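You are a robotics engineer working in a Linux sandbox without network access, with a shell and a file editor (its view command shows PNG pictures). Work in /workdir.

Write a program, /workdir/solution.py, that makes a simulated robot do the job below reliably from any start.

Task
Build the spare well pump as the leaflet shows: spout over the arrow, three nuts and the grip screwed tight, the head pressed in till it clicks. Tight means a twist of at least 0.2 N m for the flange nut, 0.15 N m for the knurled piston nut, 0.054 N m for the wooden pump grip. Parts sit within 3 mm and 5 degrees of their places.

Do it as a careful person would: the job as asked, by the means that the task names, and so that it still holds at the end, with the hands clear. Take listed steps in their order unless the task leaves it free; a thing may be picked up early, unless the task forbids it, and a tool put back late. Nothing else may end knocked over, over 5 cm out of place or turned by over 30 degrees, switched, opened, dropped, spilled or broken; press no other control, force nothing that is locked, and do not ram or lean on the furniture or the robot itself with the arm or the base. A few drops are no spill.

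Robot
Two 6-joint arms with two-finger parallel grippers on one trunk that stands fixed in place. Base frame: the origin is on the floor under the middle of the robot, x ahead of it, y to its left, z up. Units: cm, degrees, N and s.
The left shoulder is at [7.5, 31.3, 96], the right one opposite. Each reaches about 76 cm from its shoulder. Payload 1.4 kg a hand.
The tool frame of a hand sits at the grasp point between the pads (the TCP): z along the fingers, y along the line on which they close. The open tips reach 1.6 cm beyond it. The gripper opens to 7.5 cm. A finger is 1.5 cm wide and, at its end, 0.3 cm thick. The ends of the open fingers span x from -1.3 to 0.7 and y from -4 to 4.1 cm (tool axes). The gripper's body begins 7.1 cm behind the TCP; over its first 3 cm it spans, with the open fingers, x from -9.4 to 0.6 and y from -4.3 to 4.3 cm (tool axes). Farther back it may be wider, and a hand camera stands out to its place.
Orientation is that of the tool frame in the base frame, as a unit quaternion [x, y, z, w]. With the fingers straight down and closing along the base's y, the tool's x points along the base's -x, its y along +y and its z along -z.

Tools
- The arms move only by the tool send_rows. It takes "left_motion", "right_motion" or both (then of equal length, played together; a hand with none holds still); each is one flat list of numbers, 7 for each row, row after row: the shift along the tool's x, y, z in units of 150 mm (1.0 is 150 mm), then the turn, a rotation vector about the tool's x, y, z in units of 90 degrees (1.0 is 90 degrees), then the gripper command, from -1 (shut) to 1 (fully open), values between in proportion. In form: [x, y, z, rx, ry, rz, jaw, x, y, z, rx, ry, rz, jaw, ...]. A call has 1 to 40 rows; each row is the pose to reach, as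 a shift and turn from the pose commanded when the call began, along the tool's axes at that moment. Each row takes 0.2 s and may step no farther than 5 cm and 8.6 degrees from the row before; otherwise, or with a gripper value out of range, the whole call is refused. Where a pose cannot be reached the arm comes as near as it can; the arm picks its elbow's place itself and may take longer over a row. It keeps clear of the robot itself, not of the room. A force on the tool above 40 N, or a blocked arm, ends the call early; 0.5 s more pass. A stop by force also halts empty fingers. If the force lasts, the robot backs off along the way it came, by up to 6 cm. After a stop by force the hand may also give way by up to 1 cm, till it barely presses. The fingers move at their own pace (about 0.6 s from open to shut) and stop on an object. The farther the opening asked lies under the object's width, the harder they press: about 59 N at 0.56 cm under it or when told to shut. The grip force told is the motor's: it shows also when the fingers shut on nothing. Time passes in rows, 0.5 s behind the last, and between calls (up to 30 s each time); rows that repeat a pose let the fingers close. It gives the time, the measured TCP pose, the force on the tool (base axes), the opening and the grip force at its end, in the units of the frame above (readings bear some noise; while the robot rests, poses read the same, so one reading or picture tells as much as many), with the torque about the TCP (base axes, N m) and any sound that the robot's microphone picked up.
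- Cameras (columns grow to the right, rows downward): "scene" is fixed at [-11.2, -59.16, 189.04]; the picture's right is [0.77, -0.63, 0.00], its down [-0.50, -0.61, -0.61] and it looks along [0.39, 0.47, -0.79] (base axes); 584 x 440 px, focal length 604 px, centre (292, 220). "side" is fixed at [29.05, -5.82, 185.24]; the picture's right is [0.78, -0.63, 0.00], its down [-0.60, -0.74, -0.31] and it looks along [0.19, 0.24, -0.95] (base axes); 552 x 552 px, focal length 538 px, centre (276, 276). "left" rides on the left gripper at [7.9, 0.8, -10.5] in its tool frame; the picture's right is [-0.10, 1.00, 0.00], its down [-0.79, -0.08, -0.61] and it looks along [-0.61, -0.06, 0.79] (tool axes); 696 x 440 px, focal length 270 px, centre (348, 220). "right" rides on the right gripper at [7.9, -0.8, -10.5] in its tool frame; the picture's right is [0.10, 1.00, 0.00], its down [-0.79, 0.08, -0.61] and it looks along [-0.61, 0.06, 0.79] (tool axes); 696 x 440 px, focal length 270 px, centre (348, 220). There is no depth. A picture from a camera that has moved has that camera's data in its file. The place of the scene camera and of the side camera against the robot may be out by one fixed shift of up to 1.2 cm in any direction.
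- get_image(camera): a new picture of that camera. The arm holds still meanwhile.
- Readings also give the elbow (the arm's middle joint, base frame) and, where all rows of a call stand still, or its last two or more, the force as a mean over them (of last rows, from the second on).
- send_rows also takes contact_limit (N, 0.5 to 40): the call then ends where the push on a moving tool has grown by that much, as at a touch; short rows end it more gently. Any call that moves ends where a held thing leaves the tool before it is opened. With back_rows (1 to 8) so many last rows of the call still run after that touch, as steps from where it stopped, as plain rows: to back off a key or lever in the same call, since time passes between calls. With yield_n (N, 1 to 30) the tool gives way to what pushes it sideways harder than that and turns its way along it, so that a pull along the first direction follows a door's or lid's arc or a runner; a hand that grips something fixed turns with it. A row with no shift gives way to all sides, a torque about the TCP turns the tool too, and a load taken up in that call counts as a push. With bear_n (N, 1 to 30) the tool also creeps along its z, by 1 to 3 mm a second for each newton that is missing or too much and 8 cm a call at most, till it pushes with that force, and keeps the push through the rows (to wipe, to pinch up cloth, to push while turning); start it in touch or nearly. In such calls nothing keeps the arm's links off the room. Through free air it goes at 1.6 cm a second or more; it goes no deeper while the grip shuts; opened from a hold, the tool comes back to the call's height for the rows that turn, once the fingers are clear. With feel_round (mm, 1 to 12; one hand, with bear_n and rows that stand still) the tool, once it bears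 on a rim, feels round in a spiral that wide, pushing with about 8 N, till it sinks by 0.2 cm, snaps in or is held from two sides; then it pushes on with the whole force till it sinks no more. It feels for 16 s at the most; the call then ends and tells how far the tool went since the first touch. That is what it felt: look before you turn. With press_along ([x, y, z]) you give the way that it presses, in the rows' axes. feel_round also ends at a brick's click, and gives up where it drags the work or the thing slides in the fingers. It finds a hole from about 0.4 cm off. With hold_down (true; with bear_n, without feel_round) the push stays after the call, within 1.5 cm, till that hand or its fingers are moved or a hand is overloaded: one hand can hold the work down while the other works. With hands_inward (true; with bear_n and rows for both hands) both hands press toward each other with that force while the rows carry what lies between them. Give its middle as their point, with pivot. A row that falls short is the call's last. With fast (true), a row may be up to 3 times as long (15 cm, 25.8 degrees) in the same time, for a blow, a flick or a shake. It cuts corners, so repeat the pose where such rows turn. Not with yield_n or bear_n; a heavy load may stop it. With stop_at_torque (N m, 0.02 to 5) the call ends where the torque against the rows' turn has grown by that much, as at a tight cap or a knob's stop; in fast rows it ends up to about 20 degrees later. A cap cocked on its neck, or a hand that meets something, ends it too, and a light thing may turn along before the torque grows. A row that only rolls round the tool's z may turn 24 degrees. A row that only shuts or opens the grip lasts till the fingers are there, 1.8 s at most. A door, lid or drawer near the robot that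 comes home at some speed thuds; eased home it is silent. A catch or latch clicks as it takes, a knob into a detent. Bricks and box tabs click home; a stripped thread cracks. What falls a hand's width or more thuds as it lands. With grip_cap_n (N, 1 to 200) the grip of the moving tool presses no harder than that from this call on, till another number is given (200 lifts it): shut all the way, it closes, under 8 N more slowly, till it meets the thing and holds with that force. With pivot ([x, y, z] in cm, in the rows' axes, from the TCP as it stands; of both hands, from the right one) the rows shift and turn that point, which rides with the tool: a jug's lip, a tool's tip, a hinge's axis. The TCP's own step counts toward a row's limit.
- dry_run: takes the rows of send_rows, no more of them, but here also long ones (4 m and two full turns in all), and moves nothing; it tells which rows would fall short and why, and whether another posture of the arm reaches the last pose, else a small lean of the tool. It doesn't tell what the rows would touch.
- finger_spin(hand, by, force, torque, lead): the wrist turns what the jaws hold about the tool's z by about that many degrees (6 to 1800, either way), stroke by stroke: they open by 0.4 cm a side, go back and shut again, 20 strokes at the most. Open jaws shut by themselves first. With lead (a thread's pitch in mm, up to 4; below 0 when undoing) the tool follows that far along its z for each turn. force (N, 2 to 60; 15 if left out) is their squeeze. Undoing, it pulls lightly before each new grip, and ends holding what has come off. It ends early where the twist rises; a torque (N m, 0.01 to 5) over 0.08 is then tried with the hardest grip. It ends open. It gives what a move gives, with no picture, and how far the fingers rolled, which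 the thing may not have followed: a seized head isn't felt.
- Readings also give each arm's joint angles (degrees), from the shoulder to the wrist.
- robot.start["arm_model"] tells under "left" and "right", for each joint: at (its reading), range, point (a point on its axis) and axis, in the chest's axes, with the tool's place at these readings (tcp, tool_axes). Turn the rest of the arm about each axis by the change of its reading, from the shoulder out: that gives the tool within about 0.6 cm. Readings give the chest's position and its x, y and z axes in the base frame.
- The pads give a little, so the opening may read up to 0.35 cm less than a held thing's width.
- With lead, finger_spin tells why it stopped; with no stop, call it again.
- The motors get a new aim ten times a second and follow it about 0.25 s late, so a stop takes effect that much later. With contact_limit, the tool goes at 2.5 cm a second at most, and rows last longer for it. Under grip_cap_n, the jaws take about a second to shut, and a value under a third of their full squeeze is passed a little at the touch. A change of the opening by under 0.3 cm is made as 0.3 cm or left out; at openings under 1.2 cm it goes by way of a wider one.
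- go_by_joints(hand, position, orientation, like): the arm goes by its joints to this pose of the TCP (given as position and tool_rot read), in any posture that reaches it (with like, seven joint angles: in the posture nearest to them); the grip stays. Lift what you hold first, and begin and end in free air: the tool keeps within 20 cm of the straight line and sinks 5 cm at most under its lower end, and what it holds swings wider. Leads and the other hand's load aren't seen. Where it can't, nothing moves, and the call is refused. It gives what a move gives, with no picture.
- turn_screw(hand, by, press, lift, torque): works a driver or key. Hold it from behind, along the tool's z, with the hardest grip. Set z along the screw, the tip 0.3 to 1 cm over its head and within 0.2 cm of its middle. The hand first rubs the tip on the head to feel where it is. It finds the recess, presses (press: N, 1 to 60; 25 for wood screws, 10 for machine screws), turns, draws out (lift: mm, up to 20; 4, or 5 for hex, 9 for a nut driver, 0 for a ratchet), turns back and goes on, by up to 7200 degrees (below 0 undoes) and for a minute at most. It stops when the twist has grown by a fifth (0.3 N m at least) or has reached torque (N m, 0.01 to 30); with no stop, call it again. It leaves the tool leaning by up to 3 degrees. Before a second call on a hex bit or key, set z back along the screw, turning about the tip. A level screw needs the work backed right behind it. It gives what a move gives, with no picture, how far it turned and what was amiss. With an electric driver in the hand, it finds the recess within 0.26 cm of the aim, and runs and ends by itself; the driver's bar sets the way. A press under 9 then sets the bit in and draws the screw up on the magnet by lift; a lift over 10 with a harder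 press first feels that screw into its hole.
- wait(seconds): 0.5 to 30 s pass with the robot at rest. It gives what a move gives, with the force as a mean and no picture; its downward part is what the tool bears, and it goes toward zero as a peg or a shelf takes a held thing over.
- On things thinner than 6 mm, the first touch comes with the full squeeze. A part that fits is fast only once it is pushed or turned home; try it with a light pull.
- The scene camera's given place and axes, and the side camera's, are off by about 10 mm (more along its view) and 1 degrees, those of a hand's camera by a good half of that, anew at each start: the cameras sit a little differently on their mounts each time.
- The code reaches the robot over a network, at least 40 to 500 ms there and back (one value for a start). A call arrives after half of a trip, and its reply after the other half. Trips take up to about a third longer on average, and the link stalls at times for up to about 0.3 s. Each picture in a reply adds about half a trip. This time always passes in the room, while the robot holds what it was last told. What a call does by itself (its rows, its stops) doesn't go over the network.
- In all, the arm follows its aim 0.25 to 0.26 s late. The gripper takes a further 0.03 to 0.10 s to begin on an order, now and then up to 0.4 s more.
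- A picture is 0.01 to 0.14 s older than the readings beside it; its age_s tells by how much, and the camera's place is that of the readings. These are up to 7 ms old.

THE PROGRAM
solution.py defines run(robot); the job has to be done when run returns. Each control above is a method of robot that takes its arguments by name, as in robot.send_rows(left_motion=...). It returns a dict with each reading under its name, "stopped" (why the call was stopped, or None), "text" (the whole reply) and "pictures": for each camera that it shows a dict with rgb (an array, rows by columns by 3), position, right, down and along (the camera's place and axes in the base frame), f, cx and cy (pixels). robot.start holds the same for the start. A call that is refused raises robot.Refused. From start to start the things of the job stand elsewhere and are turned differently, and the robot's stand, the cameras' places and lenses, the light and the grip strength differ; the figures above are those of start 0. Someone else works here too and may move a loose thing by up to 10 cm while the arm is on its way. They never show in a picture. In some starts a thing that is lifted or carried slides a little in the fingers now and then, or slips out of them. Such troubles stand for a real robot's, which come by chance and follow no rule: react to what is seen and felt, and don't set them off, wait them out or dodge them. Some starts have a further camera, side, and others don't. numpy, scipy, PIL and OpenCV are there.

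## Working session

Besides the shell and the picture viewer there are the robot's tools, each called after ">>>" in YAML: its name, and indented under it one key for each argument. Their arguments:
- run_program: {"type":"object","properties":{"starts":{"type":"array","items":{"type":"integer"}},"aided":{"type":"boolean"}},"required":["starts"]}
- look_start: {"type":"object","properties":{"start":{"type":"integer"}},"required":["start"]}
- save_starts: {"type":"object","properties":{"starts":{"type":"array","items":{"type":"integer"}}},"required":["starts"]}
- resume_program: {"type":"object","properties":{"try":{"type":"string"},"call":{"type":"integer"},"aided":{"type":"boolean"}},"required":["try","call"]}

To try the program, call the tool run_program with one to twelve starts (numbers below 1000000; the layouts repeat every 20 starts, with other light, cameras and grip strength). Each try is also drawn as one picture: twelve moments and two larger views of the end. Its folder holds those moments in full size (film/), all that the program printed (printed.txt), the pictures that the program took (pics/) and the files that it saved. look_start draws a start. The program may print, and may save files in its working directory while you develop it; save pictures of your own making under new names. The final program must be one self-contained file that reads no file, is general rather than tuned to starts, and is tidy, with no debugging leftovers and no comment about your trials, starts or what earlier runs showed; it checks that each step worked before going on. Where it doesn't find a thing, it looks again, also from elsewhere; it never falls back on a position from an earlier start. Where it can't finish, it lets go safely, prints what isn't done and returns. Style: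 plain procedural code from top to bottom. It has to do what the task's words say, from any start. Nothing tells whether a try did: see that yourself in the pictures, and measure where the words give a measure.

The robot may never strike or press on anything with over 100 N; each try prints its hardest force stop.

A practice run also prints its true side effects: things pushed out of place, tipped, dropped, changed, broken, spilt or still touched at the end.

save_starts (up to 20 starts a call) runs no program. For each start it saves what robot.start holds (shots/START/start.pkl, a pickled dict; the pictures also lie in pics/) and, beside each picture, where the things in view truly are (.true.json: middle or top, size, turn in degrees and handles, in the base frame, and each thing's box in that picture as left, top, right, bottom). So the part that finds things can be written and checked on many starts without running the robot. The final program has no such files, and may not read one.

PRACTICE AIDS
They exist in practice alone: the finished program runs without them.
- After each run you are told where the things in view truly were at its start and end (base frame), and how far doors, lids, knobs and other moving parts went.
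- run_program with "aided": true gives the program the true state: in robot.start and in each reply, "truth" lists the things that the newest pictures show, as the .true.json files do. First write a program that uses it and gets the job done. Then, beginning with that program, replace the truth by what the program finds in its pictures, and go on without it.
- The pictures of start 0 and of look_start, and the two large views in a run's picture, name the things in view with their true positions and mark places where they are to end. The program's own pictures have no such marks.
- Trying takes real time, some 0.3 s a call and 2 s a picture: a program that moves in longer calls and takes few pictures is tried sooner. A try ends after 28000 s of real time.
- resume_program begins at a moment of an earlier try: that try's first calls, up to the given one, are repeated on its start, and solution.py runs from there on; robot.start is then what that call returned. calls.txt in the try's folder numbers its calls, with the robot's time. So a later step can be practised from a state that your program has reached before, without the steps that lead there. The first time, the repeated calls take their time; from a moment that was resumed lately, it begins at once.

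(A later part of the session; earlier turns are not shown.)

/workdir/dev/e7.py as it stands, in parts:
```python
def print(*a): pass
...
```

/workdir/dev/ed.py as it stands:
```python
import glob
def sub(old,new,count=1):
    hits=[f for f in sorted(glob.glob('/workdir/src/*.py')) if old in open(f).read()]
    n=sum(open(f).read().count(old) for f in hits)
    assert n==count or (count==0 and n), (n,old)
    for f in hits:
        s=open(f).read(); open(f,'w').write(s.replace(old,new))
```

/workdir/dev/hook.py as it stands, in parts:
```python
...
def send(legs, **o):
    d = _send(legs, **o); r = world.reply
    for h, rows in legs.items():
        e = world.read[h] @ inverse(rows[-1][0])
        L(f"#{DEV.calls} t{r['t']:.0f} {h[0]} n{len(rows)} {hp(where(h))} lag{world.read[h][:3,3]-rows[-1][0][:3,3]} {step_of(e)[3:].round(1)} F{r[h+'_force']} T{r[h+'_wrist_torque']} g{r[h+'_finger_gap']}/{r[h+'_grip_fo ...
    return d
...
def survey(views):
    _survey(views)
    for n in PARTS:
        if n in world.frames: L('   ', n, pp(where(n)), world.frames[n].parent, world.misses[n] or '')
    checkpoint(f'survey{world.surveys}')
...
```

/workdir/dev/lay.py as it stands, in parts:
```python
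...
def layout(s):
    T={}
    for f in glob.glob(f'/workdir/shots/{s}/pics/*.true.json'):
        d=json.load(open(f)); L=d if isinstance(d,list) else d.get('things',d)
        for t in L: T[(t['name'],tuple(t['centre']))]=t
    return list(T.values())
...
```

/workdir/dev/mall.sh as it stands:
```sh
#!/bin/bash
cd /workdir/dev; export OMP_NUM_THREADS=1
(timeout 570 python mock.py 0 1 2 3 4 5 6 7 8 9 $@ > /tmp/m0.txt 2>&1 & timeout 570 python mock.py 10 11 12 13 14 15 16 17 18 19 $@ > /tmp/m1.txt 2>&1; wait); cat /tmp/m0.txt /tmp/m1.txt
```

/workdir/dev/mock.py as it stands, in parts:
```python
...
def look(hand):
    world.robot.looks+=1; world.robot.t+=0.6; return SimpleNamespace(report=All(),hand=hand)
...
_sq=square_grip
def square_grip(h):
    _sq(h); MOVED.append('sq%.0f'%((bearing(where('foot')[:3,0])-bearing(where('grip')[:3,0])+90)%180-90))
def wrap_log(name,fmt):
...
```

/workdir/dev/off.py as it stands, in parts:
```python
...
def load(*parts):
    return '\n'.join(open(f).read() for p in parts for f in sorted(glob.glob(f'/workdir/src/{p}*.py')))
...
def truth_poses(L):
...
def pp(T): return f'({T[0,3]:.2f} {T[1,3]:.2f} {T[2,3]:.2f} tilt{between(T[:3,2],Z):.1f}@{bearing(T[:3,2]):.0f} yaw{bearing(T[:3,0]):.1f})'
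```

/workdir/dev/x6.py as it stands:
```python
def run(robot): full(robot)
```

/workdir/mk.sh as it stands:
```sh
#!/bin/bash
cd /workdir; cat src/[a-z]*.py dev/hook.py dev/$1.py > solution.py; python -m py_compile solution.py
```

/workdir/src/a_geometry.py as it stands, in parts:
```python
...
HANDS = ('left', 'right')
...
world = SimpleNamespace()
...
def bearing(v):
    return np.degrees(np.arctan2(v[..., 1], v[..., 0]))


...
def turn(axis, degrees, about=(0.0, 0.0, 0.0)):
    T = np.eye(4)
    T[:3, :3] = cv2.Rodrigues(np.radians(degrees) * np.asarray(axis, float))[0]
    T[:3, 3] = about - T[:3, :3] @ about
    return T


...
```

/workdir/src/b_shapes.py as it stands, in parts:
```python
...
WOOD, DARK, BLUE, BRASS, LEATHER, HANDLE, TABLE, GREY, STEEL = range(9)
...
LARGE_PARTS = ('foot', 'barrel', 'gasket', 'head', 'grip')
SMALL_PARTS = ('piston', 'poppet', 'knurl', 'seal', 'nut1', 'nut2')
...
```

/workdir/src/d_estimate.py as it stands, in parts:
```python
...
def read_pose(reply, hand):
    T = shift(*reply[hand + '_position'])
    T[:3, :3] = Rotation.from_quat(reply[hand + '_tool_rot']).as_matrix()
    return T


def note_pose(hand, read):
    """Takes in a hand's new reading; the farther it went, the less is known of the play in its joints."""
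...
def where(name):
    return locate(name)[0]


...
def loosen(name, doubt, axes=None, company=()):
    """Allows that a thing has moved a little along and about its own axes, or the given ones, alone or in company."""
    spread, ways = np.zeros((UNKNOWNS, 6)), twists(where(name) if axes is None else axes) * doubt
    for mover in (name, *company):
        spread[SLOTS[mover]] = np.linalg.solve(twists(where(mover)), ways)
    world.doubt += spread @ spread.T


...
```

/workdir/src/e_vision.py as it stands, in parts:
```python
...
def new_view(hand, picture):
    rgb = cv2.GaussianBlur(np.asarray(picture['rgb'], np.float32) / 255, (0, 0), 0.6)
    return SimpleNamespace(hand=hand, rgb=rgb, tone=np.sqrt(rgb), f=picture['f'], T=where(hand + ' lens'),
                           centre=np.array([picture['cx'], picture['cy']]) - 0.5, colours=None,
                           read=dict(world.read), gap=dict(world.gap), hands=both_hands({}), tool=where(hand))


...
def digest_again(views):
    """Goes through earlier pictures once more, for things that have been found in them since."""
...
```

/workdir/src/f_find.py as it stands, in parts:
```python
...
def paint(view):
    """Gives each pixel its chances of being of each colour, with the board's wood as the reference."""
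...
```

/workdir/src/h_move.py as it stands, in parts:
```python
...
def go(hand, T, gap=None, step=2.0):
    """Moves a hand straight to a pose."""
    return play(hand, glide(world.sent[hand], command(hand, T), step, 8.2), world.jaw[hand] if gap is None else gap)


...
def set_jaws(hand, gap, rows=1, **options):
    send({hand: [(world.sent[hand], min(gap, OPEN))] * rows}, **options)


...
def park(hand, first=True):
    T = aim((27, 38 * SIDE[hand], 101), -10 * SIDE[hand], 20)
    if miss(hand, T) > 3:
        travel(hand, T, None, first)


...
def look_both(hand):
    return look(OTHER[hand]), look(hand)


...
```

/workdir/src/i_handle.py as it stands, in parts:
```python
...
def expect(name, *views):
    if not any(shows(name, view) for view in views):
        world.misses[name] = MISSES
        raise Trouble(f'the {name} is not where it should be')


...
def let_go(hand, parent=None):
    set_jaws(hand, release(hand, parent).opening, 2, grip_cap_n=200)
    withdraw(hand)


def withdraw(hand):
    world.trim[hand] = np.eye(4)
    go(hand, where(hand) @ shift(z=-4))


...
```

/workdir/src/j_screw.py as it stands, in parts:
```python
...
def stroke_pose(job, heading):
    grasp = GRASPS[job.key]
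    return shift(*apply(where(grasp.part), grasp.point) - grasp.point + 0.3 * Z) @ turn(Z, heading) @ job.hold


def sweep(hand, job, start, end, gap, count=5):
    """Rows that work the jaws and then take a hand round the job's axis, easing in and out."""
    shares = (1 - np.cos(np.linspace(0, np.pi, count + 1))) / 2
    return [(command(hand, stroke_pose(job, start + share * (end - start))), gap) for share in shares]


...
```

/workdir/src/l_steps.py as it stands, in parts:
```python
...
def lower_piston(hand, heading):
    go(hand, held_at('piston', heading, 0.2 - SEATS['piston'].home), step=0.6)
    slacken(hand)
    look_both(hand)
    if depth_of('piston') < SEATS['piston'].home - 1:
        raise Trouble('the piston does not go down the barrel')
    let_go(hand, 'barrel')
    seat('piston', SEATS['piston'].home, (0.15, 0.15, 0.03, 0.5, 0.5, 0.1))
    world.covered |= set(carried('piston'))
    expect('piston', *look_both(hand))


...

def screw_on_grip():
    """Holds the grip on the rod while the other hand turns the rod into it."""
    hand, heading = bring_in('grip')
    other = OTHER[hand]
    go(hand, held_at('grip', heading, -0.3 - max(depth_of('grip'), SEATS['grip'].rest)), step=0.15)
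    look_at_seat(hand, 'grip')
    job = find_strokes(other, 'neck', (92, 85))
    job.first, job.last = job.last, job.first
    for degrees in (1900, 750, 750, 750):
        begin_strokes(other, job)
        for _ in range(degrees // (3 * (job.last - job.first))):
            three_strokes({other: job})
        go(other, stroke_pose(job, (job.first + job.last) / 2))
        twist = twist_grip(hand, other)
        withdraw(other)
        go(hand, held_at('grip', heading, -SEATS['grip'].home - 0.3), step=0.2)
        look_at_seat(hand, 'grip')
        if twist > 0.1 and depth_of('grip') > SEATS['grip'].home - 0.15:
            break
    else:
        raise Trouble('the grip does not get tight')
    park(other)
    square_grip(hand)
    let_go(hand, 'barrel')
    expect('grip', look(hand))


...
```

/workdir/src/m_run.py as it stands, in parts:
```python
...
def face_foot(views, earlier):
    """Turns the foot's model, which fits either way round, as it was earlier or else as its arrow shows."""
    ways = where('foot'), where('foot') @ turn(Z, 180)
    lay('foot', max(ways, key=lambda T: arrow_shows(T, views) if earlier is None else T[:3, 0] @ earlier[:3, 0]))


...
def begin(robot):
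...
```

View /workdir/v/a.png

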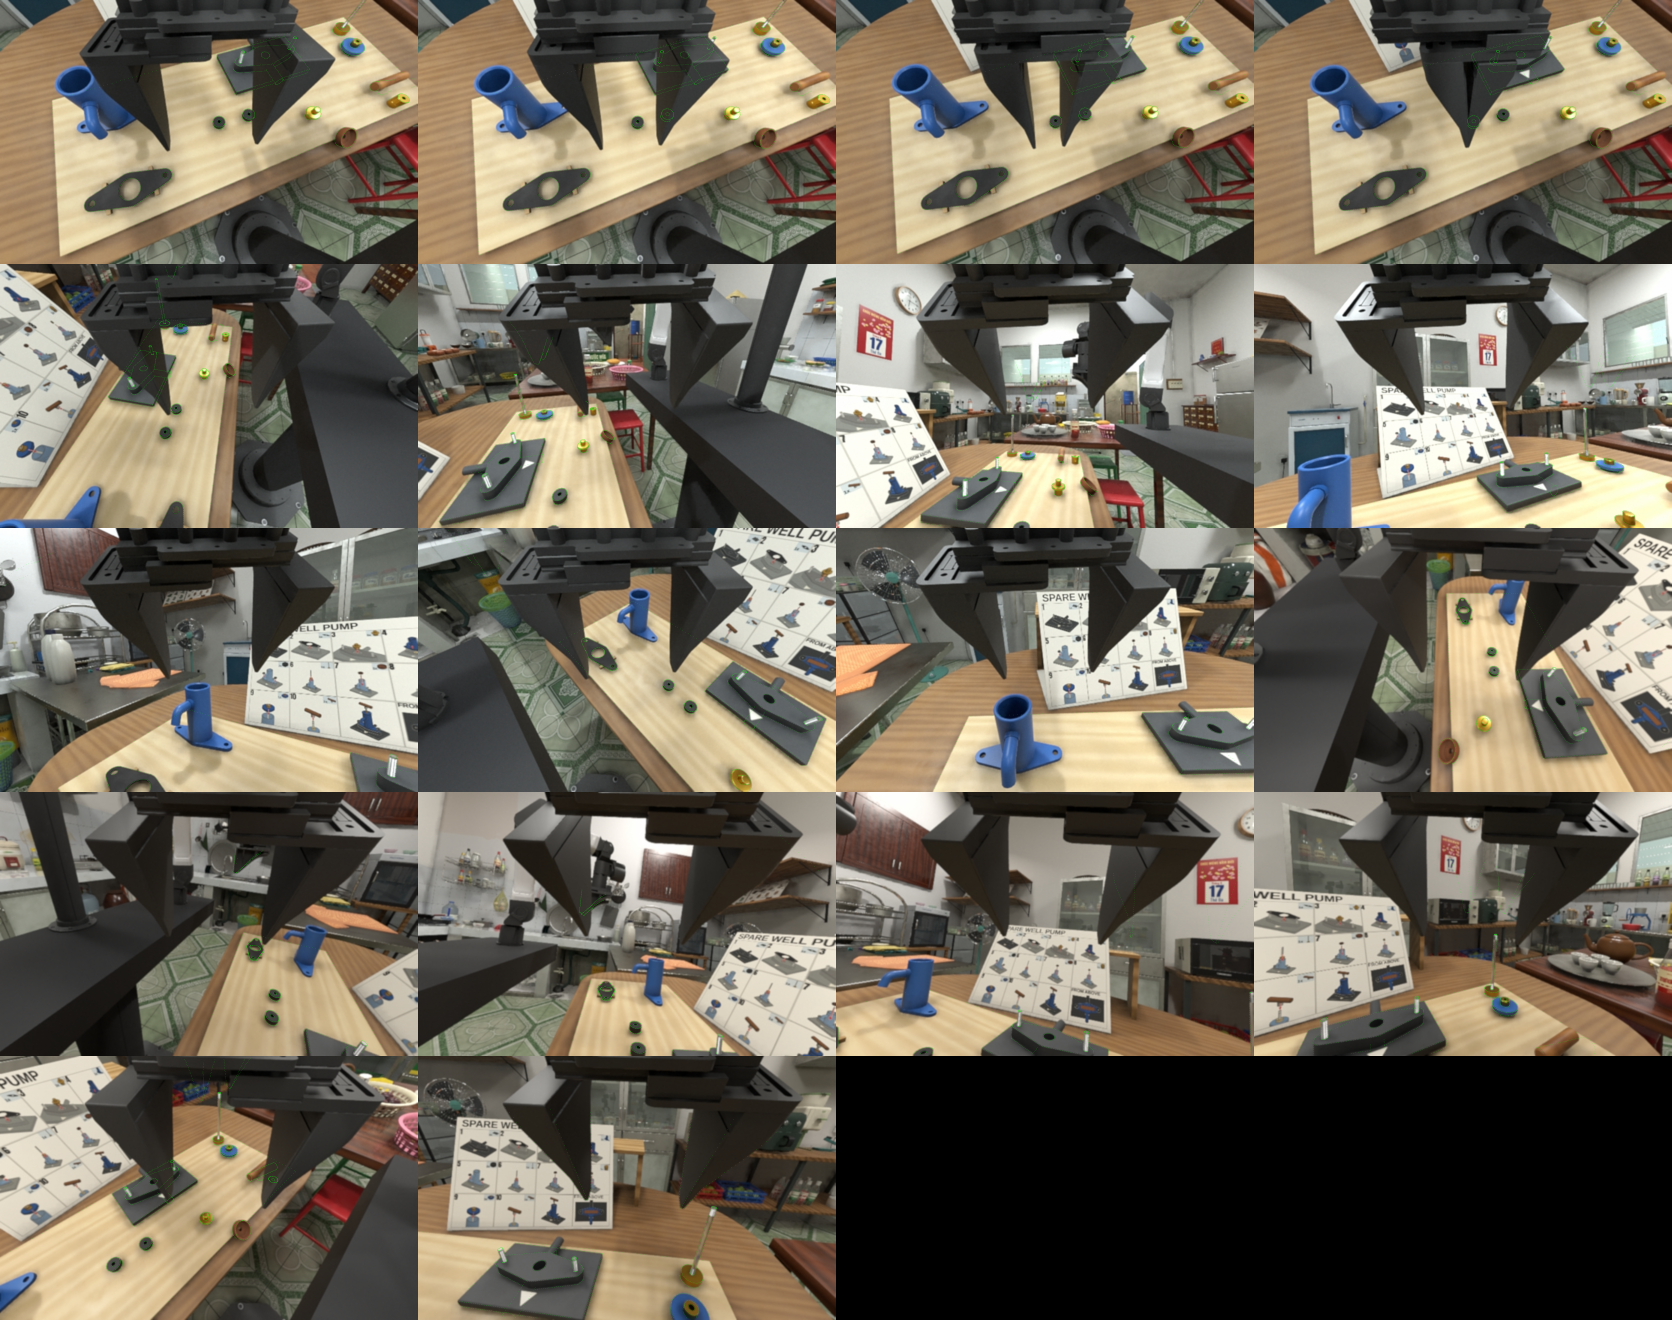

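```bash
cd /workdir/dev; export OMP_NUM_THREADS=1; cat > t_f12.py <<'EOF'
exec(open('off.py').read())
from lay import layout
d='../runs/007_start12'; s=12
L=pickle.load(open(d+'/log.pkl','rb'))
st=L[-1][1] if L[-1][0]=='start' else pickle.load(open(f'../shots/{s}/start.pkl','rb'))
L=[l for l in L if l[0]!='start']
begin(SimpleNamespace(start=st)); V=[]
for tag,r,last in L:
    h=list(r['pictures'])[0]
    for k in HANDS: note_pose(k,read_pose(last,k)); world.gap[k]=last[k+'_finger_gap']
    v=new_view(h,r['pictures'][h]); paint(v); V.append(v); print(h,world.wood.get(h))
_scan=scan
def scan(n,v,m):
    r=_scan(n,v,m); print(n,[(round(float(s),2),pp(T)) for s,T in sorted(r,key=lambda e:-e[0])[:2]]); return r
_as=arrow_shows
def arrow_shows(T,views):
    print('arrow',pp(T),[round(float(_as(T,[v])),2) for v in views]); return _as(T,views)
survey(V); print(world.wood, pp(where('board')), {n:pp(T[0]) for n,T in truth_poses(layout(12)).items()})
COL=np.array([(200,220,240),(40,40,40),(255,0,0),(0,220,220),(0,60,120),(0,120,255),(100,140,170),(0,0,0),(255,255,255)],np.float32)
ims=[]
for i in (0,4,9,10,11,16):
    c=V[i].colours.copy(); c[...,GREY]=0; ims.append((c@COL).astype(np.uint8)[::-1,::-1])
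cv2.imwrite('../v/a.png',np.vstack([np.hstack(ims[i:i+2]) for i in (0,2,4)]))
EOF
python t_f12.py
```

```text
left [ 0.08 -0.21 -0.17]
left [ 0.08 -0.21 -0.13]
left [ 0.08 -0.22 -0.2 ]
left [ 0.08 -0.21 -0.21]
left [ 0.08 -0.22 -0.23]
left [ 0.08 -0.21 -0.12]
left [ 0.06 -0.21 -0.04]
left [ 0.02 -0.22 -0.01]
left [ 0.09 -0.22 -0.17]
left [ 0.08 -0.21 -0.21]
left [ 0.09 -0.22 -0.13]
right [ 0.12 -0.25 -0.18]
right [ 0.12 -0.25 -0.34]
right [ 0.12 -0.25 -0.22]
right [ 0.12 -0.24 -0.26]
right [ 0.13 -0.26 -0.31]
right [ 0.12 -0.25 -0.22]
right [ 0.12 -0.25 -0.32]
foot [(0.79, '(54.31 -6.50 73.20 tilt0.0@0 yaw177.0)'), (0.76, '(54.13 -6.39 73.20 tilt0.0@0 yaw178.5)')]
barrel [(0.35, '(52.55 30.42 73.20 tilt0.0@0 yaw178.5)'), (0.34, '(52.55 30.42 73.20 tilt0.0@0 yaw180.0)')]
gasket [(0.45, '(37.61 30.64 74.05 tilt0.0@0 yaw175.5)'), (0.45, '(37.51 30.65 74.05 tilt0.0@0 yaw177.0)')]
head [(0.62, '(50.05 -32.22 73.20 tilt0.0@0 yaw0.0)'), (0.2, '(53.08 33.90 73.20 tilt0.0@0 yaw0.0)')]
grip [(0.7, '(34.20 -30.30 73.23 tilt0.0@0 yaw175.5)'), (0.7, '(34.20 -30.41 73.23 tilt0.0@0 yaw177.0)')]
arrow (54.31 -6.50 73.20 tilt0.0@0 yaw177.0) [0.0, 0.0, 0.0, -0.53, 0.0, -1.02, -0.98, -0.8, 0.0, -0.68, -0.14, 0.55, 0.0, 0.0, 0.0, 0.52, 0.44, 0.76]
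arrow (54.31 -6.50 73.20 tilt0.0@0 yaw-3.0) [0.0, 0.0, 0.0, 0.0, 0.0, -0.76, 0.0, 0.0, 0.0, 0.0, -0.38, 0.0, 0.0, 0.0, 0.0, 0.0, 0.0, 0.0]
piston [(0.86, '(56.72 -35.04 73.20 tilt0.0@0 yaw0.0)'), (0.64, '(32.62 -29.58 75.27 tilt96.0@-161 yaw19.5)')]
poppet [(0.93, '(36.76 -9.36 73.20 tilt0.0@0 yaw0.0)'), (0.65, '(31.85 -29.81 73.20 tilt0.0@0 yaw0.0)')]
knurl [(0.97, '(31.96 -29.69 73.20 tilt0.0@0 yaw0.0)'), (0.92, '(32.18 -31.44 74.40 tilt90.0@100 yaw100.0)')]
seal [(0.71, '(29.67 -13.31 72.98 tilt28.0@179 yaw179.0)'), (0.46, '(24.10 -58.26 72.00 tilt0.0@0 yaw0.0)')]
nut1 [(0.93, '(42.84 10.49 73.20 tilt0.0@0 yaw0.0)'), (0.9, '(42.02 3.73 73.20 tilt0.0@0 yaw0.0)')]
nut2 [(0.93, '(42.84 10.49 73.20 tilt0.0@0 yaw0.0)'), (0.9, '(42.02 3.73 73.20 tilt0.0@0 yaw0.0)')]
{'left': array([ 0.09, -0.23, -0.13], dtype=float32), 'right': array([ 0.13, -0.26, -0.37], dtype=float32)} (46.26 1.71 73.20 tilt0.0@6 yaw-1.1) {'foot': '(54.60 -6.09 73.20 tilt0.0@0 yaw179.0)', 'gasket': '(37.00 31.00 73.95 tilt0.0@0 yaw-180.0)', 'poppet': '(37.70 -9.10 73.18 tilt0.0@0 yaw164.0)', 'barrel': '(53.05 31.00 73.18 tilt0.0@0 yaw-180.0)', 'piston': '(58.10 -34.40 73.15 tilt0.0@0 yaw-168.0)', 'seal': '(30.50 -13.30 73.00 tilt0.0@0 yaw121.0)', 'nut1': '(42.60 4.00 73.20 tilt0.0@0 yaw-70.0)', 'nut2': '(43.30 10.70 73.20 tilt0.0@0 yaw30.0)', 'knurl': '(33.20 -29.70 73.20 tilt0.0@0 yaw-16.0)', 'head': '(51.00 -32.00 73.22 tilt0.0@0 yaw-180.0)', 'grip': '(38.00 -30.00 73.16 tilt0.0@0 yaw-180.0)', 'board': '(47.00 2.00 73.20 tilt0.0@0 yaw0.0)'}
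```

View /workdir/v/a.png

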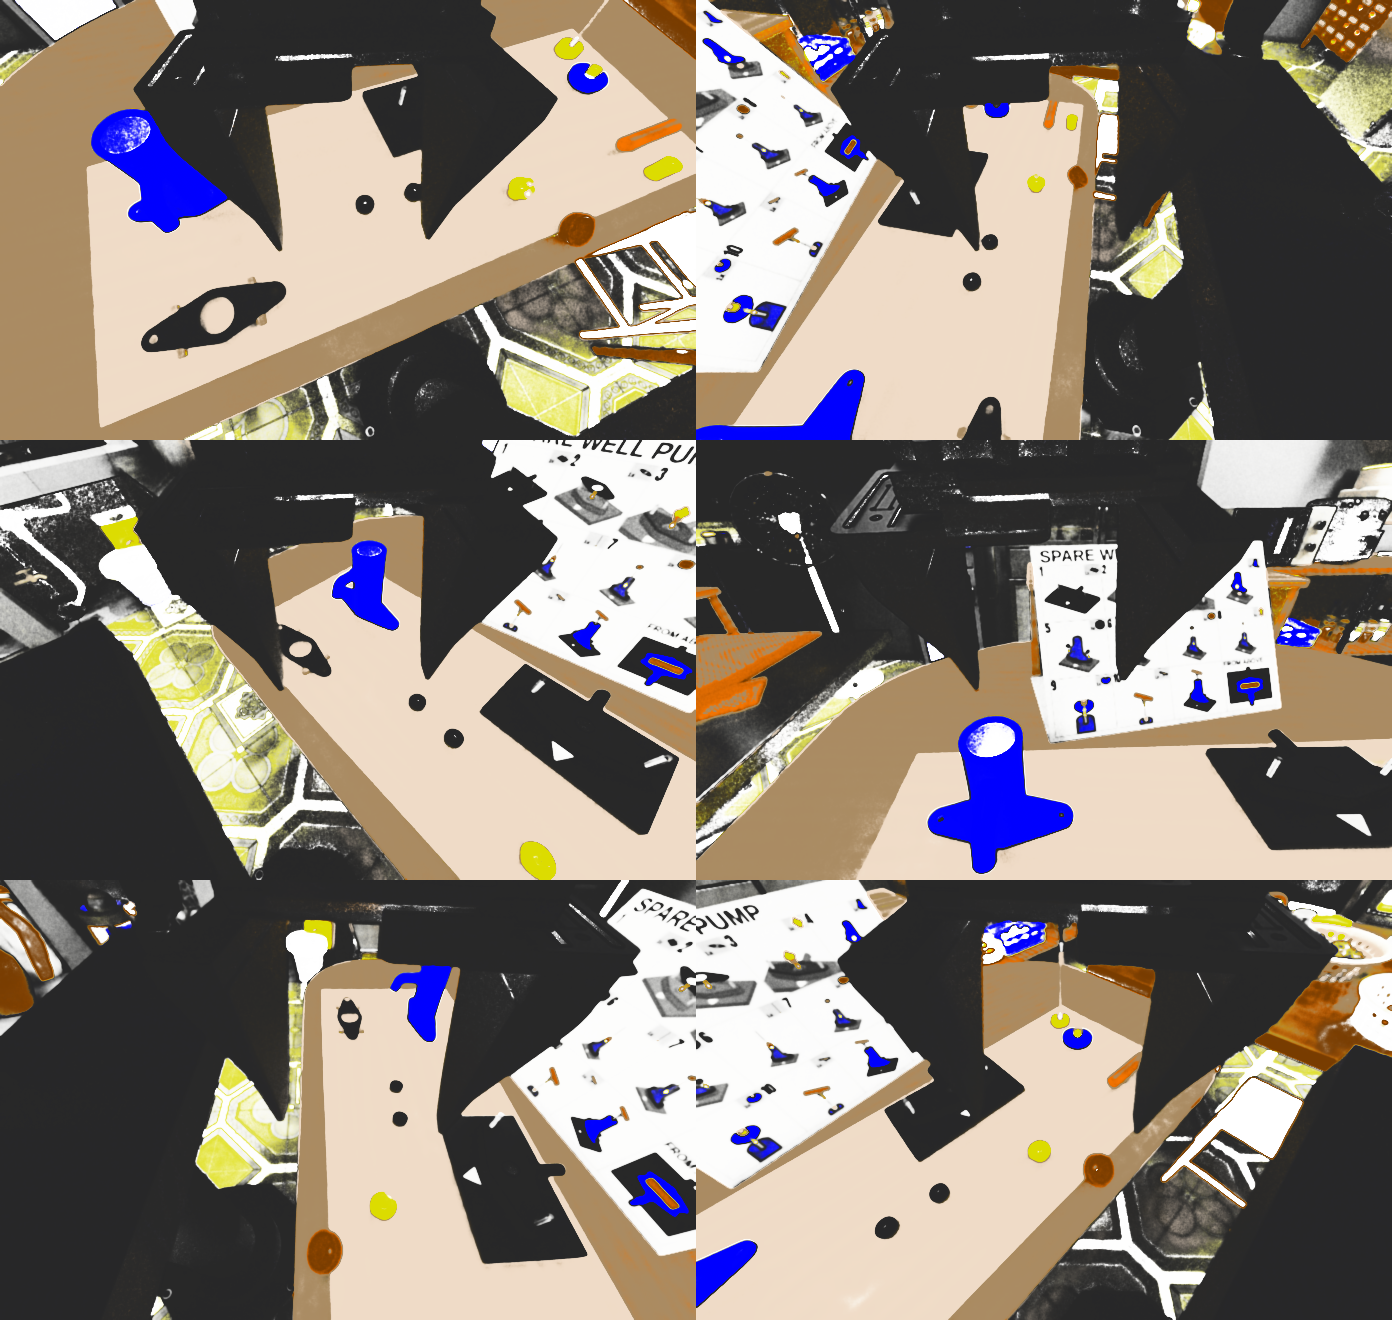

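```bash
cd /workdir/dev; export OMP_NUM_THREADS=1; python - <<'EOF'
from ed import sub
sub("    for group in (LARGE_PARTS, SMALL_PARTS):\n","    for group in (LARGE_PARTS, LARGE_PARTS, SMALL_PARTS):\n")
sub("""        if 'foot' in found:
            face_foot(views, earlier)
""","""        if 'foot' in found:
            digest_again(views)
            face_foot(views, earlier)
""")
sub("        reports = digest_again(views)\n    for name in ('gasket'","        reports = digest_again(views) if lost else reports\n    for name in ('gasket'")
EOF
(timeout 570 python t_find.py 20 22 23 26 27 29 1 7 > /tmp/f0.txt 2>&1 & timeout 570 python t_find.py 30 33 34 35 37 39 12 > /tmp/f1.txt 2>&1; wait); cat /tmp/f0.txt /tmp/f1.txt | grep -v "lens"
```

```text
1 2+13+0s  foo 0.17/y-0 gas 0.05 bar 0.06/y0 pop 0.11 nut 0.06 nut 0.08 pis 0.09 sea 0.07 knu 0.07 hea 0.04 gri 0.66
     poor: []
7 1+12+0s  foo 0.18/y-0 gas 0.07 bar 0.06/y0 pop 0.09 nut 0.07 nut 0.08 pis 0.11 sea 0.29/t35v24 knu 0.07 hea 0.06 gri 0.09
     poor: []
20 1+9+0s  foo 0.11/y0 gas 0.14 bar 0.05/y0 pop 0.17 nut 0.11 nut 0.09 pis 0.07 sea 0.10 knu 0.07 hea 0.10 gri 0.05
     poor: []
22 1+10+0s  foo 0.22/y0 gas 0.08 bar 0.06/y0 pop 0.13 nut 0.10 nut 0.12 pis 0.12 sea 0.05 knu 0.15/t89v90 hea 0.08 gri 0.11
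     poor: []
23 1+12+0s  foo 0.23/y0 gas 0.12 bar 0.05/y0 pop 0.11 nut 0.11 nut 0.11 pis 0.12 sea 0.02/t28v28 knu 0.12 hea 0.09 gri 0.12
     poor: []
26 1+11+0s  foo 0.07/y-0 gas 0.08 bar 0.08/y-0 pop 0.13 nut 0.15 nut 0.15 pis 0.21 sea 0.21 knu 0.18 hea 0.19 gri 0.23
     poor: []
27 1+12+0s  foo 0.22/y-0 gas 0.10 bar 0.05/y0 pop 0.12 nut 0.10 nut 0.12 pis 0.13 sea 0.09/t24v24 knu 0.09 hea 0.07 gri 0.14
     poor: []
29 1+11+0s  foo 0.23/y-0 gas 0.34 bar 0.28/y-0 pop 0.20 nut 0.03 nut 0.19 pis 1.04/t92v97 sea 0.35 knu 0.13 hea 0.15 gri 0.26
     poor: []
12 2+16+0s  foo 0.18/y-0 gas 0.08 bar 0.09/y0 pop 0.10 nut 0.10 nut 0.09 pis 0.14 sea 0.15/t39v36 knu 0.11 hea 0.07 gri 0.12
     poor: []
30 1+8+0s  foo 0.23/y0 gas 0.27 bar 0.13/y0 pop 0.22 nut 0.12 nut 0.22 pis 0.29 sea 0.03/t33v33 knu 0.09 hea 0.08 gri 0.17
     poor: []
33 1+10+0s  foo 0.25/y-1 gas 0.36 bar 0.33/y0 pop 0.25 nut 0.12 nut 0.09 pis 0.16 sea 0.45 knu 0.26 hea 0.25 gri 0.22
     poor: []
34 1+10+0s  foo 0.22/y0 gas 0.12 bar 0.09/y0 pop 0.10 nut 0.10 nut 0.09 pis 0.10 sea 0.17/t26v23 knu 0.10 hea 0.06 gri 0.08
     poor: []
35 1+10+0s  foo 0.26/y-0 gas 0.19 bar 0.30/y-1 pop 0.20 nut 0.18 nut 0.17 pis 0.18 sea 0.19/t29v28 knu 0.17/t90v90 hea 0.13 gri 0.11
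     poor: []
37 1+12+0s  foo 0.20/y0 gas 0.11 bar 0.06/y0 pop 0.15 nut 0.12 nut 0.12 pis 0.12 sea 0.10 knu 0.11 hea 0.11 gri 0.08
     poor: []
39 1+11+0s  foo 0.24/y-0 gas 0.33 bar 0.25/y0 pop 0.21 nut 0.15 nut 0.14 pis 0.36/t96v96 sea 0.07 knu 0.14 hea 0.15 gri 0.16
     poor: []
```

```bash
cd /workdir/dev; ./mall.sh
```

```text
0 ok pist(58,51) pist(58,51) knur(58,31) nut2(48,29) nut1(48,21) Dl Dl Dl sq18 foot [51.88  4.07] -171 t999 calls 407 looks 227 cpu 47
1 ok sq18 foot [52.82  1.99] -180 t848 calls 319 looks 193 cpu 28
2 ok pist(54,-16) popp(47,26) seal(54,36) nut2(44,22) nut1(64,-8) Dl Dl sq-0 foot [52.28  4.04] 170 t987 calls 393 looks 226 cpu 37
3 ok popp(52,19) nut1(57,-18) nut2(44,-14) Dl nut2(52,-16) Dr sq3 foot [49.76  0.78] -177 t965 calls 385 looks 218 cpu 40
4 ok pist(57,-21) seal(47,-18) nut1(52,16) nut2(44,16) Dr pist(64,-21) Dl sq0 foot [51.37 -0.99] 176 t969 calls 392 looks 222 cpu 36
5 ok pist(52,-18) nut1(50,26) nut2(40,4) popp(42,22) Dl Dl sq17 foot [50.18  3.95] -173 t956 calls 382 looks 219 cpu 37
6 ok pist(58,-15) nut1(46,-13) nut2(38,-5) Dl Dl Dl Dl Dl Dl sq11 foot [51.44  3.95] 176 t1006 calls 408 looks 225 cpu 37
7 ok pist(64,-14) popp(40,29) nut2(47,34) nut1(40,22) Dl Dl sq7 foot [49.47  5.97] -176 t958 calls 379 looks 220 cpu 32
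8 ok pist(68,-10) popp(53,-10) nut2(45,30) nut1(48,36) Dl Dl nut2(43,28) sq-0 foot [49.86  5.51] 175 t982 calls 396 looks 225 cpu 38
9 ok pist(48,-21) sq12 foot [51.42  2.29] 179 t858 calls 328 looks 195 cpu 30
10 ok pist(63,-12) nut2(41,30) nut1(38,2) knur(48,-10) Dl Dl sq6 foot [49.59  5.98] -177 t957 calls 381 looks 220 cpu 39
11 ok nut1(38,7) nut2(41,24) popp(48,29) Dl Dl sq-0 foot [50.47  4.  ] 176 t937 calls 376 looks 214 cpu 36
   out of reach right (50.63 -6.55 100.14 h93.1 p39.9 r0.2) -6.287048995559772
12 ok nut1(34,2) Dl Dr sq0 foot [50.6  -4.01] -177 t901 calls 350 looks 202 cpu 29
13 ok nut1(46,-17) nut2(39,-12) Dl Dl Dl sq5 foot [50.44  4.  ] 176 t924 calls 366 looks 210 cpu 35
14 ok pist(60,-18) popp(37,-8) nut2(44,26) Dl Dl Dl sq6 foot [50.53  3.97] -176 t954 calls 377 looks 217 cpu 35
15 ok nut1(50,22) nut2(60,34) Dl Dl Dl sq28 foot [53.76  5.05] -172 t964 calls 371 looks 216 cpu 33
16 ok pist(64,-18) seal(40,24) nut2(44,-11) nut1(47,29) Dl Dl Dl Dl Dl Dl sq7 foot [50.42  3.97] -175 t1053 calls 418 looks 233 cpu 37
17 ok nut1(44,-16) nut2(50,-21) Dl Dl Dl sq12 foot [51.11  3.98] 179 t923 calls 370 looks 210 cpu 33
   out of reach right (51.16 -4.62 100.13 h88.4 p39.9 r0.3) -1.8787717513755098
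18 ok nut2(40,2) nut1(40,-6) Dl Dr sq7 foot [51.36 -2.05] -175 t915 calls 357 looks 208 cpu 30
19 ok nut2(41,25) nut1(38,3) seal(51,-12) Dl seal(38,-5) Dl pist(63,-25) sq7 foot [50.22  3.95] -174 t1009 calls 401 looks 226 cpu 35
```

```bash
cd /workdir/dev; export OMP_NUM_THREADS=1; python - <<'EOF'
from ed import sub
s=open('/workdir/src/l_steps.py').read()
a=s.index('def square_grip'); b=s.index('def screw_on_grip')
s=s[:a]+'''def square_grip(hand, job):
    """Turns the piston by its neck until the grip is in line with the studs."""
    middle, span = (job.first + job.last) / 2, job.last - job.first
    for _ in range(3):
        skew = np.clip((bearing(where('foot')[:3, 0]) - bearing(where('grip')[:3, 0]) + 90) % 180 - 90, -span, span)
        if abs(skew) < 3:
            break
        go(hand, stroke_pose(job, middle), job.gap)
        send({hand: sweep(hand, job, middle, middle - skew / 2, job.gap, 8)})
        set_jaws(hand, 0.0, 3)
        send({hand: sweep(hand, job, middle - skew / 2, middle + skew / 2, 0.0, 16)})
        set_jaws(hand, job.gap, 2)
        world.frames['grip'].T = world.frames['grip'].T @ turn(Z, skew)
        loosen('grip', (0.1, 0.1, 0, 0, 0, 5))
        withdraw(hand)
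        look(hand)


'''+s[b:]
open('/workdir/src/l_steps.py','w').write(s)
sub('''    park(other)
    square_grip(hand)
    let_go(hand, 'barrel')
    expect('grip', look(hand))
''','''    let_go(hand, 'barrel')
    expect('grip', *look_both(hand))
    park(hand)
    square_grip(other, job)
''')
s=open('mock.py').read()
s=s.replace("def square_grip(h):\n    _sq(h);","def square_grip(h,j):\n    _sq(h,j);")
open('mock.py','w').write(s)
EOF
python mock.py 9 12; cd ..; echo 'def run(robot): DEV.fails=3; full(robot)' > dev/x6.py; ./mk.sh x6
```

```text
9 ok pist(48,-21) sq-0 foot [51.42  2.29] 179 t868 calls 334 looks 197 cpu 27
12 ok nut1(34,2) Dl Dr sq-0 foot [50.6  -4.01] -177 t908 calls 354 looks 204 cpu 27
```

>>> run_program:
  starts: [0,2,19,6]

```text
start 0: the program ran to its end; ended at 674 s after 420 calls; force stops 0; side effects: spare pump barrel on the floor; picture: runs/052_start0/film.png
truly, at the start (base frame, cm): pump foot middle [67.5, 14.2, 76.4], turned -90.0 degrees; rubber gasket middle [50.8, 43.2, 74.1], turned -90.0 degrees; brass poppet middle [52.3, 24.9, 74.8], turned -108.0 degrees; pump barrel middle [64.2, 43.2, 79.4], turned -90.0 degrees; pump piston middle [48.2, -5.7, 81.4], turned -138.0 degrees; leather seal middle [72.1, -25.2, 73.9], turned -173.0 degrees; flange nut middle [54.0, 16.5, 74.0], turned -28.0 degrees; flange nut middle [53.4, 11.3, 74.0], turned -80.0 degrees; knurled piston nut middle [45.5, 11.9, 74.5], turned -82.0 degrees; pump head middle [64.9, -19.8, 74.6], turned -90.0 degrees; wooden pump grip middle [51.9, -17.8, 75.1], turned -90.0 degrees
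truly, at the end (base frame, cm): pump foot middle [54.8, 3.5, 76.4], turned -90.0 degrees; rubber gasket middle [54.2, 3.4, 76.9], turned 91.0 degrees; brass poppet middle [54.2, 3.6, 76.8], turned -158.0 degrees; pump barrel middle [34.5, -15.1, 3.6], turned 87.0 degrees; pump piston middle [71.6, 51.1, 81.4], turned -137.0 degrees; leather seal middle [75.1, -24.9, 73.9], turned -171.0 degrees; flange nut middle [49.8, 28.3, 74.0], turned -87.0 degrees; flange nut middle [50.1, 21.0, 74.0], turned -138.0 degrees; knurled piston nut middle [59.6, 31.1, 74.5], turned -87.0 degrees; pump head middle [67.7, -19.7, 74.6], turned -88.0 degrees; wooden pump grip middle [54.7, -18.1, 75.1], turned -88.0 degrees; pump board middle [62.7, 14.2, 73.2], turned -88.0 degrees
While trying to bring the foot within reach: the piston is not where it should be.
While trying to bring the foot within reach: the piston is not where it should be.
While trying to set the barrel on: the barrel is not where it should be.
While trying to set the barrel on: the barrel is not where it should be.
dev: stop after Trouble('the barrel is not where it should be')
t 673 calls 420 real 800

start 2: the program ran to its end; ended at 139 s after 98 calls; force stops 0; side effects: none; picture: runs/052_start2/film.png
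truly, at the start (base frame, cm): pump foot middle [63.6, 19.2, 76.4], turned -94.0 degrees; rubber gasket middle [47.0, 41.0, 74.1], turned -90.0 degrees; brass poppet middle [44.0, 10.6, 74.8], turned 42.0 degrees; pump barrel middle [60.4, 41.0, 79.4], turned -90.0 degrees; pump piston middle [66.1, -3.5, 81.4], turned 167.0 degrees; leather seal middle [45.9, 1.8, 73.9], turned -79.0 degrees; flange nut middle [53.0, 3.6, 74.0], turned 124.0 degrees; flange nut middle [51.8, 20.9, 74.0], turned -34.0 degrees; knurled piston nut middle [38.2, -14.3, 73.2], turned -84.0 degrees; pump head middle [61.0, -22.0, 74.6], turned -90.0 degrees; wooden pump grip middle [48.0, -20.0, 75.1], turned -90.0 degrees; pump board middle [57.0, 12.0, 73.2], turned -90.0 degrees
truly, at the end (base frame, cm): pump foot middle [63.6, 19.2, 76.4], turned -94.0 degrees; rubber gasket middle [47.0, 41.0, 74.1], turned -90.0 degrees; brass poppet middle [52.6, 9.3, 74.8], turned 55.0 degrees; pump barrel middle [60.4, 41.0, 79.4], turned -90.0 degrees; pump piston middle [54.8, -16.0, 81.4], turned 135.0 degrees; leather seal middle [45.9, 1.8, 73.9], turned -79.0 degrees; flange nut middle [53.0, 3.6, 74.0], turned 124.0 degrees; flange nut middle [51.8, 20.9, 74.0], turned -34.0 degrees; knurled piston nut middle [38.2, -14.3, 73.2], turned -84.0 degrees; pump head middle [61.0, -22.0, 74.6], turned -90.0 degrees; wooden pump grip middle [48.0, -20.0, 75.1], turned -90.0 degrees; pump board middle [57.0, 12.0, 73.2], turned -90.0 degrees; pump leaflet middle [85.2, 11.1, 85.3], turned -86.0 degrees
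While trying to bring the foot within reach: the piston is not where it should be.
While trying to bring the foot within reach: the poppet is not where it should be.
dev: stop after Trouble('the piston is not where it should be')
t 139 calls 98 real 172

start 19: the program ran to its end; ended at 1242 s after 924 calls; force stops 0; side effects: none; picture: runs/052_start19/film.png
truly, at the start (base frame, cm): pump foot middle [57.3, 13.4, 76.4], turned -90.0 degrees; rubber gasket middle [40.5, 42.3, 74.1], turned -90.0 degrees; brass poppet middle [33.5, 15.0, 73.6], turned 135.0 degrees; pump barrel middle [53.9, 42.4, 79.4], turned -90.0 degrees; pump piston middle [59.3, -40.1, 73.2], turned 147.0 degrees; leather seal middle [61.5, -8.2, 73.9], turned -93.0 degrees; flange nut middle [45.2, 12.0, 74.0], turned 138.0 degrees; flange nut middle [44.7, 20.5, 74.0], turned -60.0 degrees; knurled piston nut middle [59.8, -14.0, 74.5], turned 121.0 degrees; pump head middle [54.9, -20.6, 74.6], turned -90.0 degrees; wooden pump grip middle [41.9, -18.7, 75.1], turned -90.0 degrees; pump board middle [50.7, 13.3, 73.2], turned -90.0 degrees
truly, at the end (base frame, cm): pump foot middle [50.5, 4.3, 76.4], turned -82.0 degrees; rubber gasket middle [49.8, 4.3, 76.9], turned 98.0 degrees; brass poppet middle [49.9, 4.1, 76.8], turned 144.0 degrees; pump barrel middle [37.2, 13.5, 76.6], turned -142.0 degrees; pump piston middle [59.3, -40.1, 73.2], turned 147.0 degrees; leather seal middle [49.0, -14.6, 73.9], turned -87.0 degrees; flange nut middle [48.3, 30.3, 74.0], turned -175.0 degrees; flange nut middle [38.6, 24.9, 74.0], turned 174.0 degrees; knurled piston nut middle [60.2, -14.0, 74.5], turned 121.0 degrees; pump head middle [55.3, -20.6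, 74.6], turned -90.0 degrees; wooden pump grip middle [42.3, -18.7, 75.1], turned -90.0 degrees
While trying to set the barrel on: the barrel does not go in.
While trying to set the barrel on: the barrel is not where it should be.
While trying to set the barrel on: the barrel is not to be seen.
While trying to set the barrel on: the barrel is not to be seen.
While trying to set the barrel on: the barrel is not to be seen.
While trying to set the barrel on: the barrel is not to be seen.
Not done: set the barrel on; put the first flange nut on; put the second flange nut on; tighten the flange nuts; put the piston in; put the seal on; put the knurled nut on; tighten the knurled nut; press the head in; screw the grip on.
t 1242 calls 924 real 2757

start 6: the program ran to its end; ended at 546 s after 312 calls; force stops 1, the hardest at 40 N; side effects: spare pump gasket is still touched; picture: runs/052_start6/film.png
truly, at the start (base frame, cm): pump foot middle [56.4, 14.6, 76.4], turned 83.0 degrees; rubber gasket middle [41.6, 37.0, 74.1], turned -91.0 degrees; brass poppet middle [43.6, 24.2, 74.8], turned 75.0 degrees; pump barrel middle [55.0, 36.7, 79.4], turned -91.0 degrees; pump piston middle [45.6, -10.3, 81.4], turned 76.0 degrees; leather seal middle [63.1, -24.5, 73.9], turned 138.0 degrees; flange nut middle [41.1, 15.6, 74.0], turned 17.0 degrees; flange nut middle [44.1, 3.5, 74.0], turned 138.0 degrees; knurled piston nut middle [38.2, -12.3, 74.5], turned -142.0 degrees; pump head middle [54.3, -26.3, 74.6], turned -91.0 degrees; wooden pump grip middle [41.3, -24.0, 75.1], turned -91.0 degrees; pump board middle [51.0, 7.8, 73.2], turned -91.0 degrees
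truly, at the end (base frame, cm): pump foot middle [52.5, 7.0, 76.4], turned -96.0 degrees; rubber gasket middle [51.8, 7.0, 81.9], turned 84.0 degrees; brass poppet middle [43.6, 24.1, 74.8], turned 75.0 degrees; pump barrel middle [55.0, 36.7, 79.4], turned -91.0 degrees; pump piston middle [59.2, -16.8, 81.4], turned 30.0 degrees; leather seal middle [63.1, -24.5, 73.9], turned 138.0 degrees; flange nut middle [38.1, -5.0, 74.0], turned -32.0 degrees; flange nut middle [50.6, -17.9, 74.0], turned 76.0 degrees; knurled piston nut middle [38.1, -12.4, 74.5], turned -142.0 degrees; pump head middle [54.2, -26.3, 74.6], turned -91.0 degrees; wooden pump grip middle [41.3, -24.1, 75.1], turned -91.0 degrees; pump board middle [51.0, 7.7, 73.2], turned -91.0 degrees; pump leaflet middle [79.9, 3.8, 85.3], turned -87.0 degrees
While trying to bring the foot within reach: the piston is not where it should be.
While trying to lay the gasket on: the right hand finds no free way.
While trying to lay the gasket on: the right hand finds no free way.
dev: stop after Trouble('the right hand finds no free way')
t 546 calls 312 real 568
```

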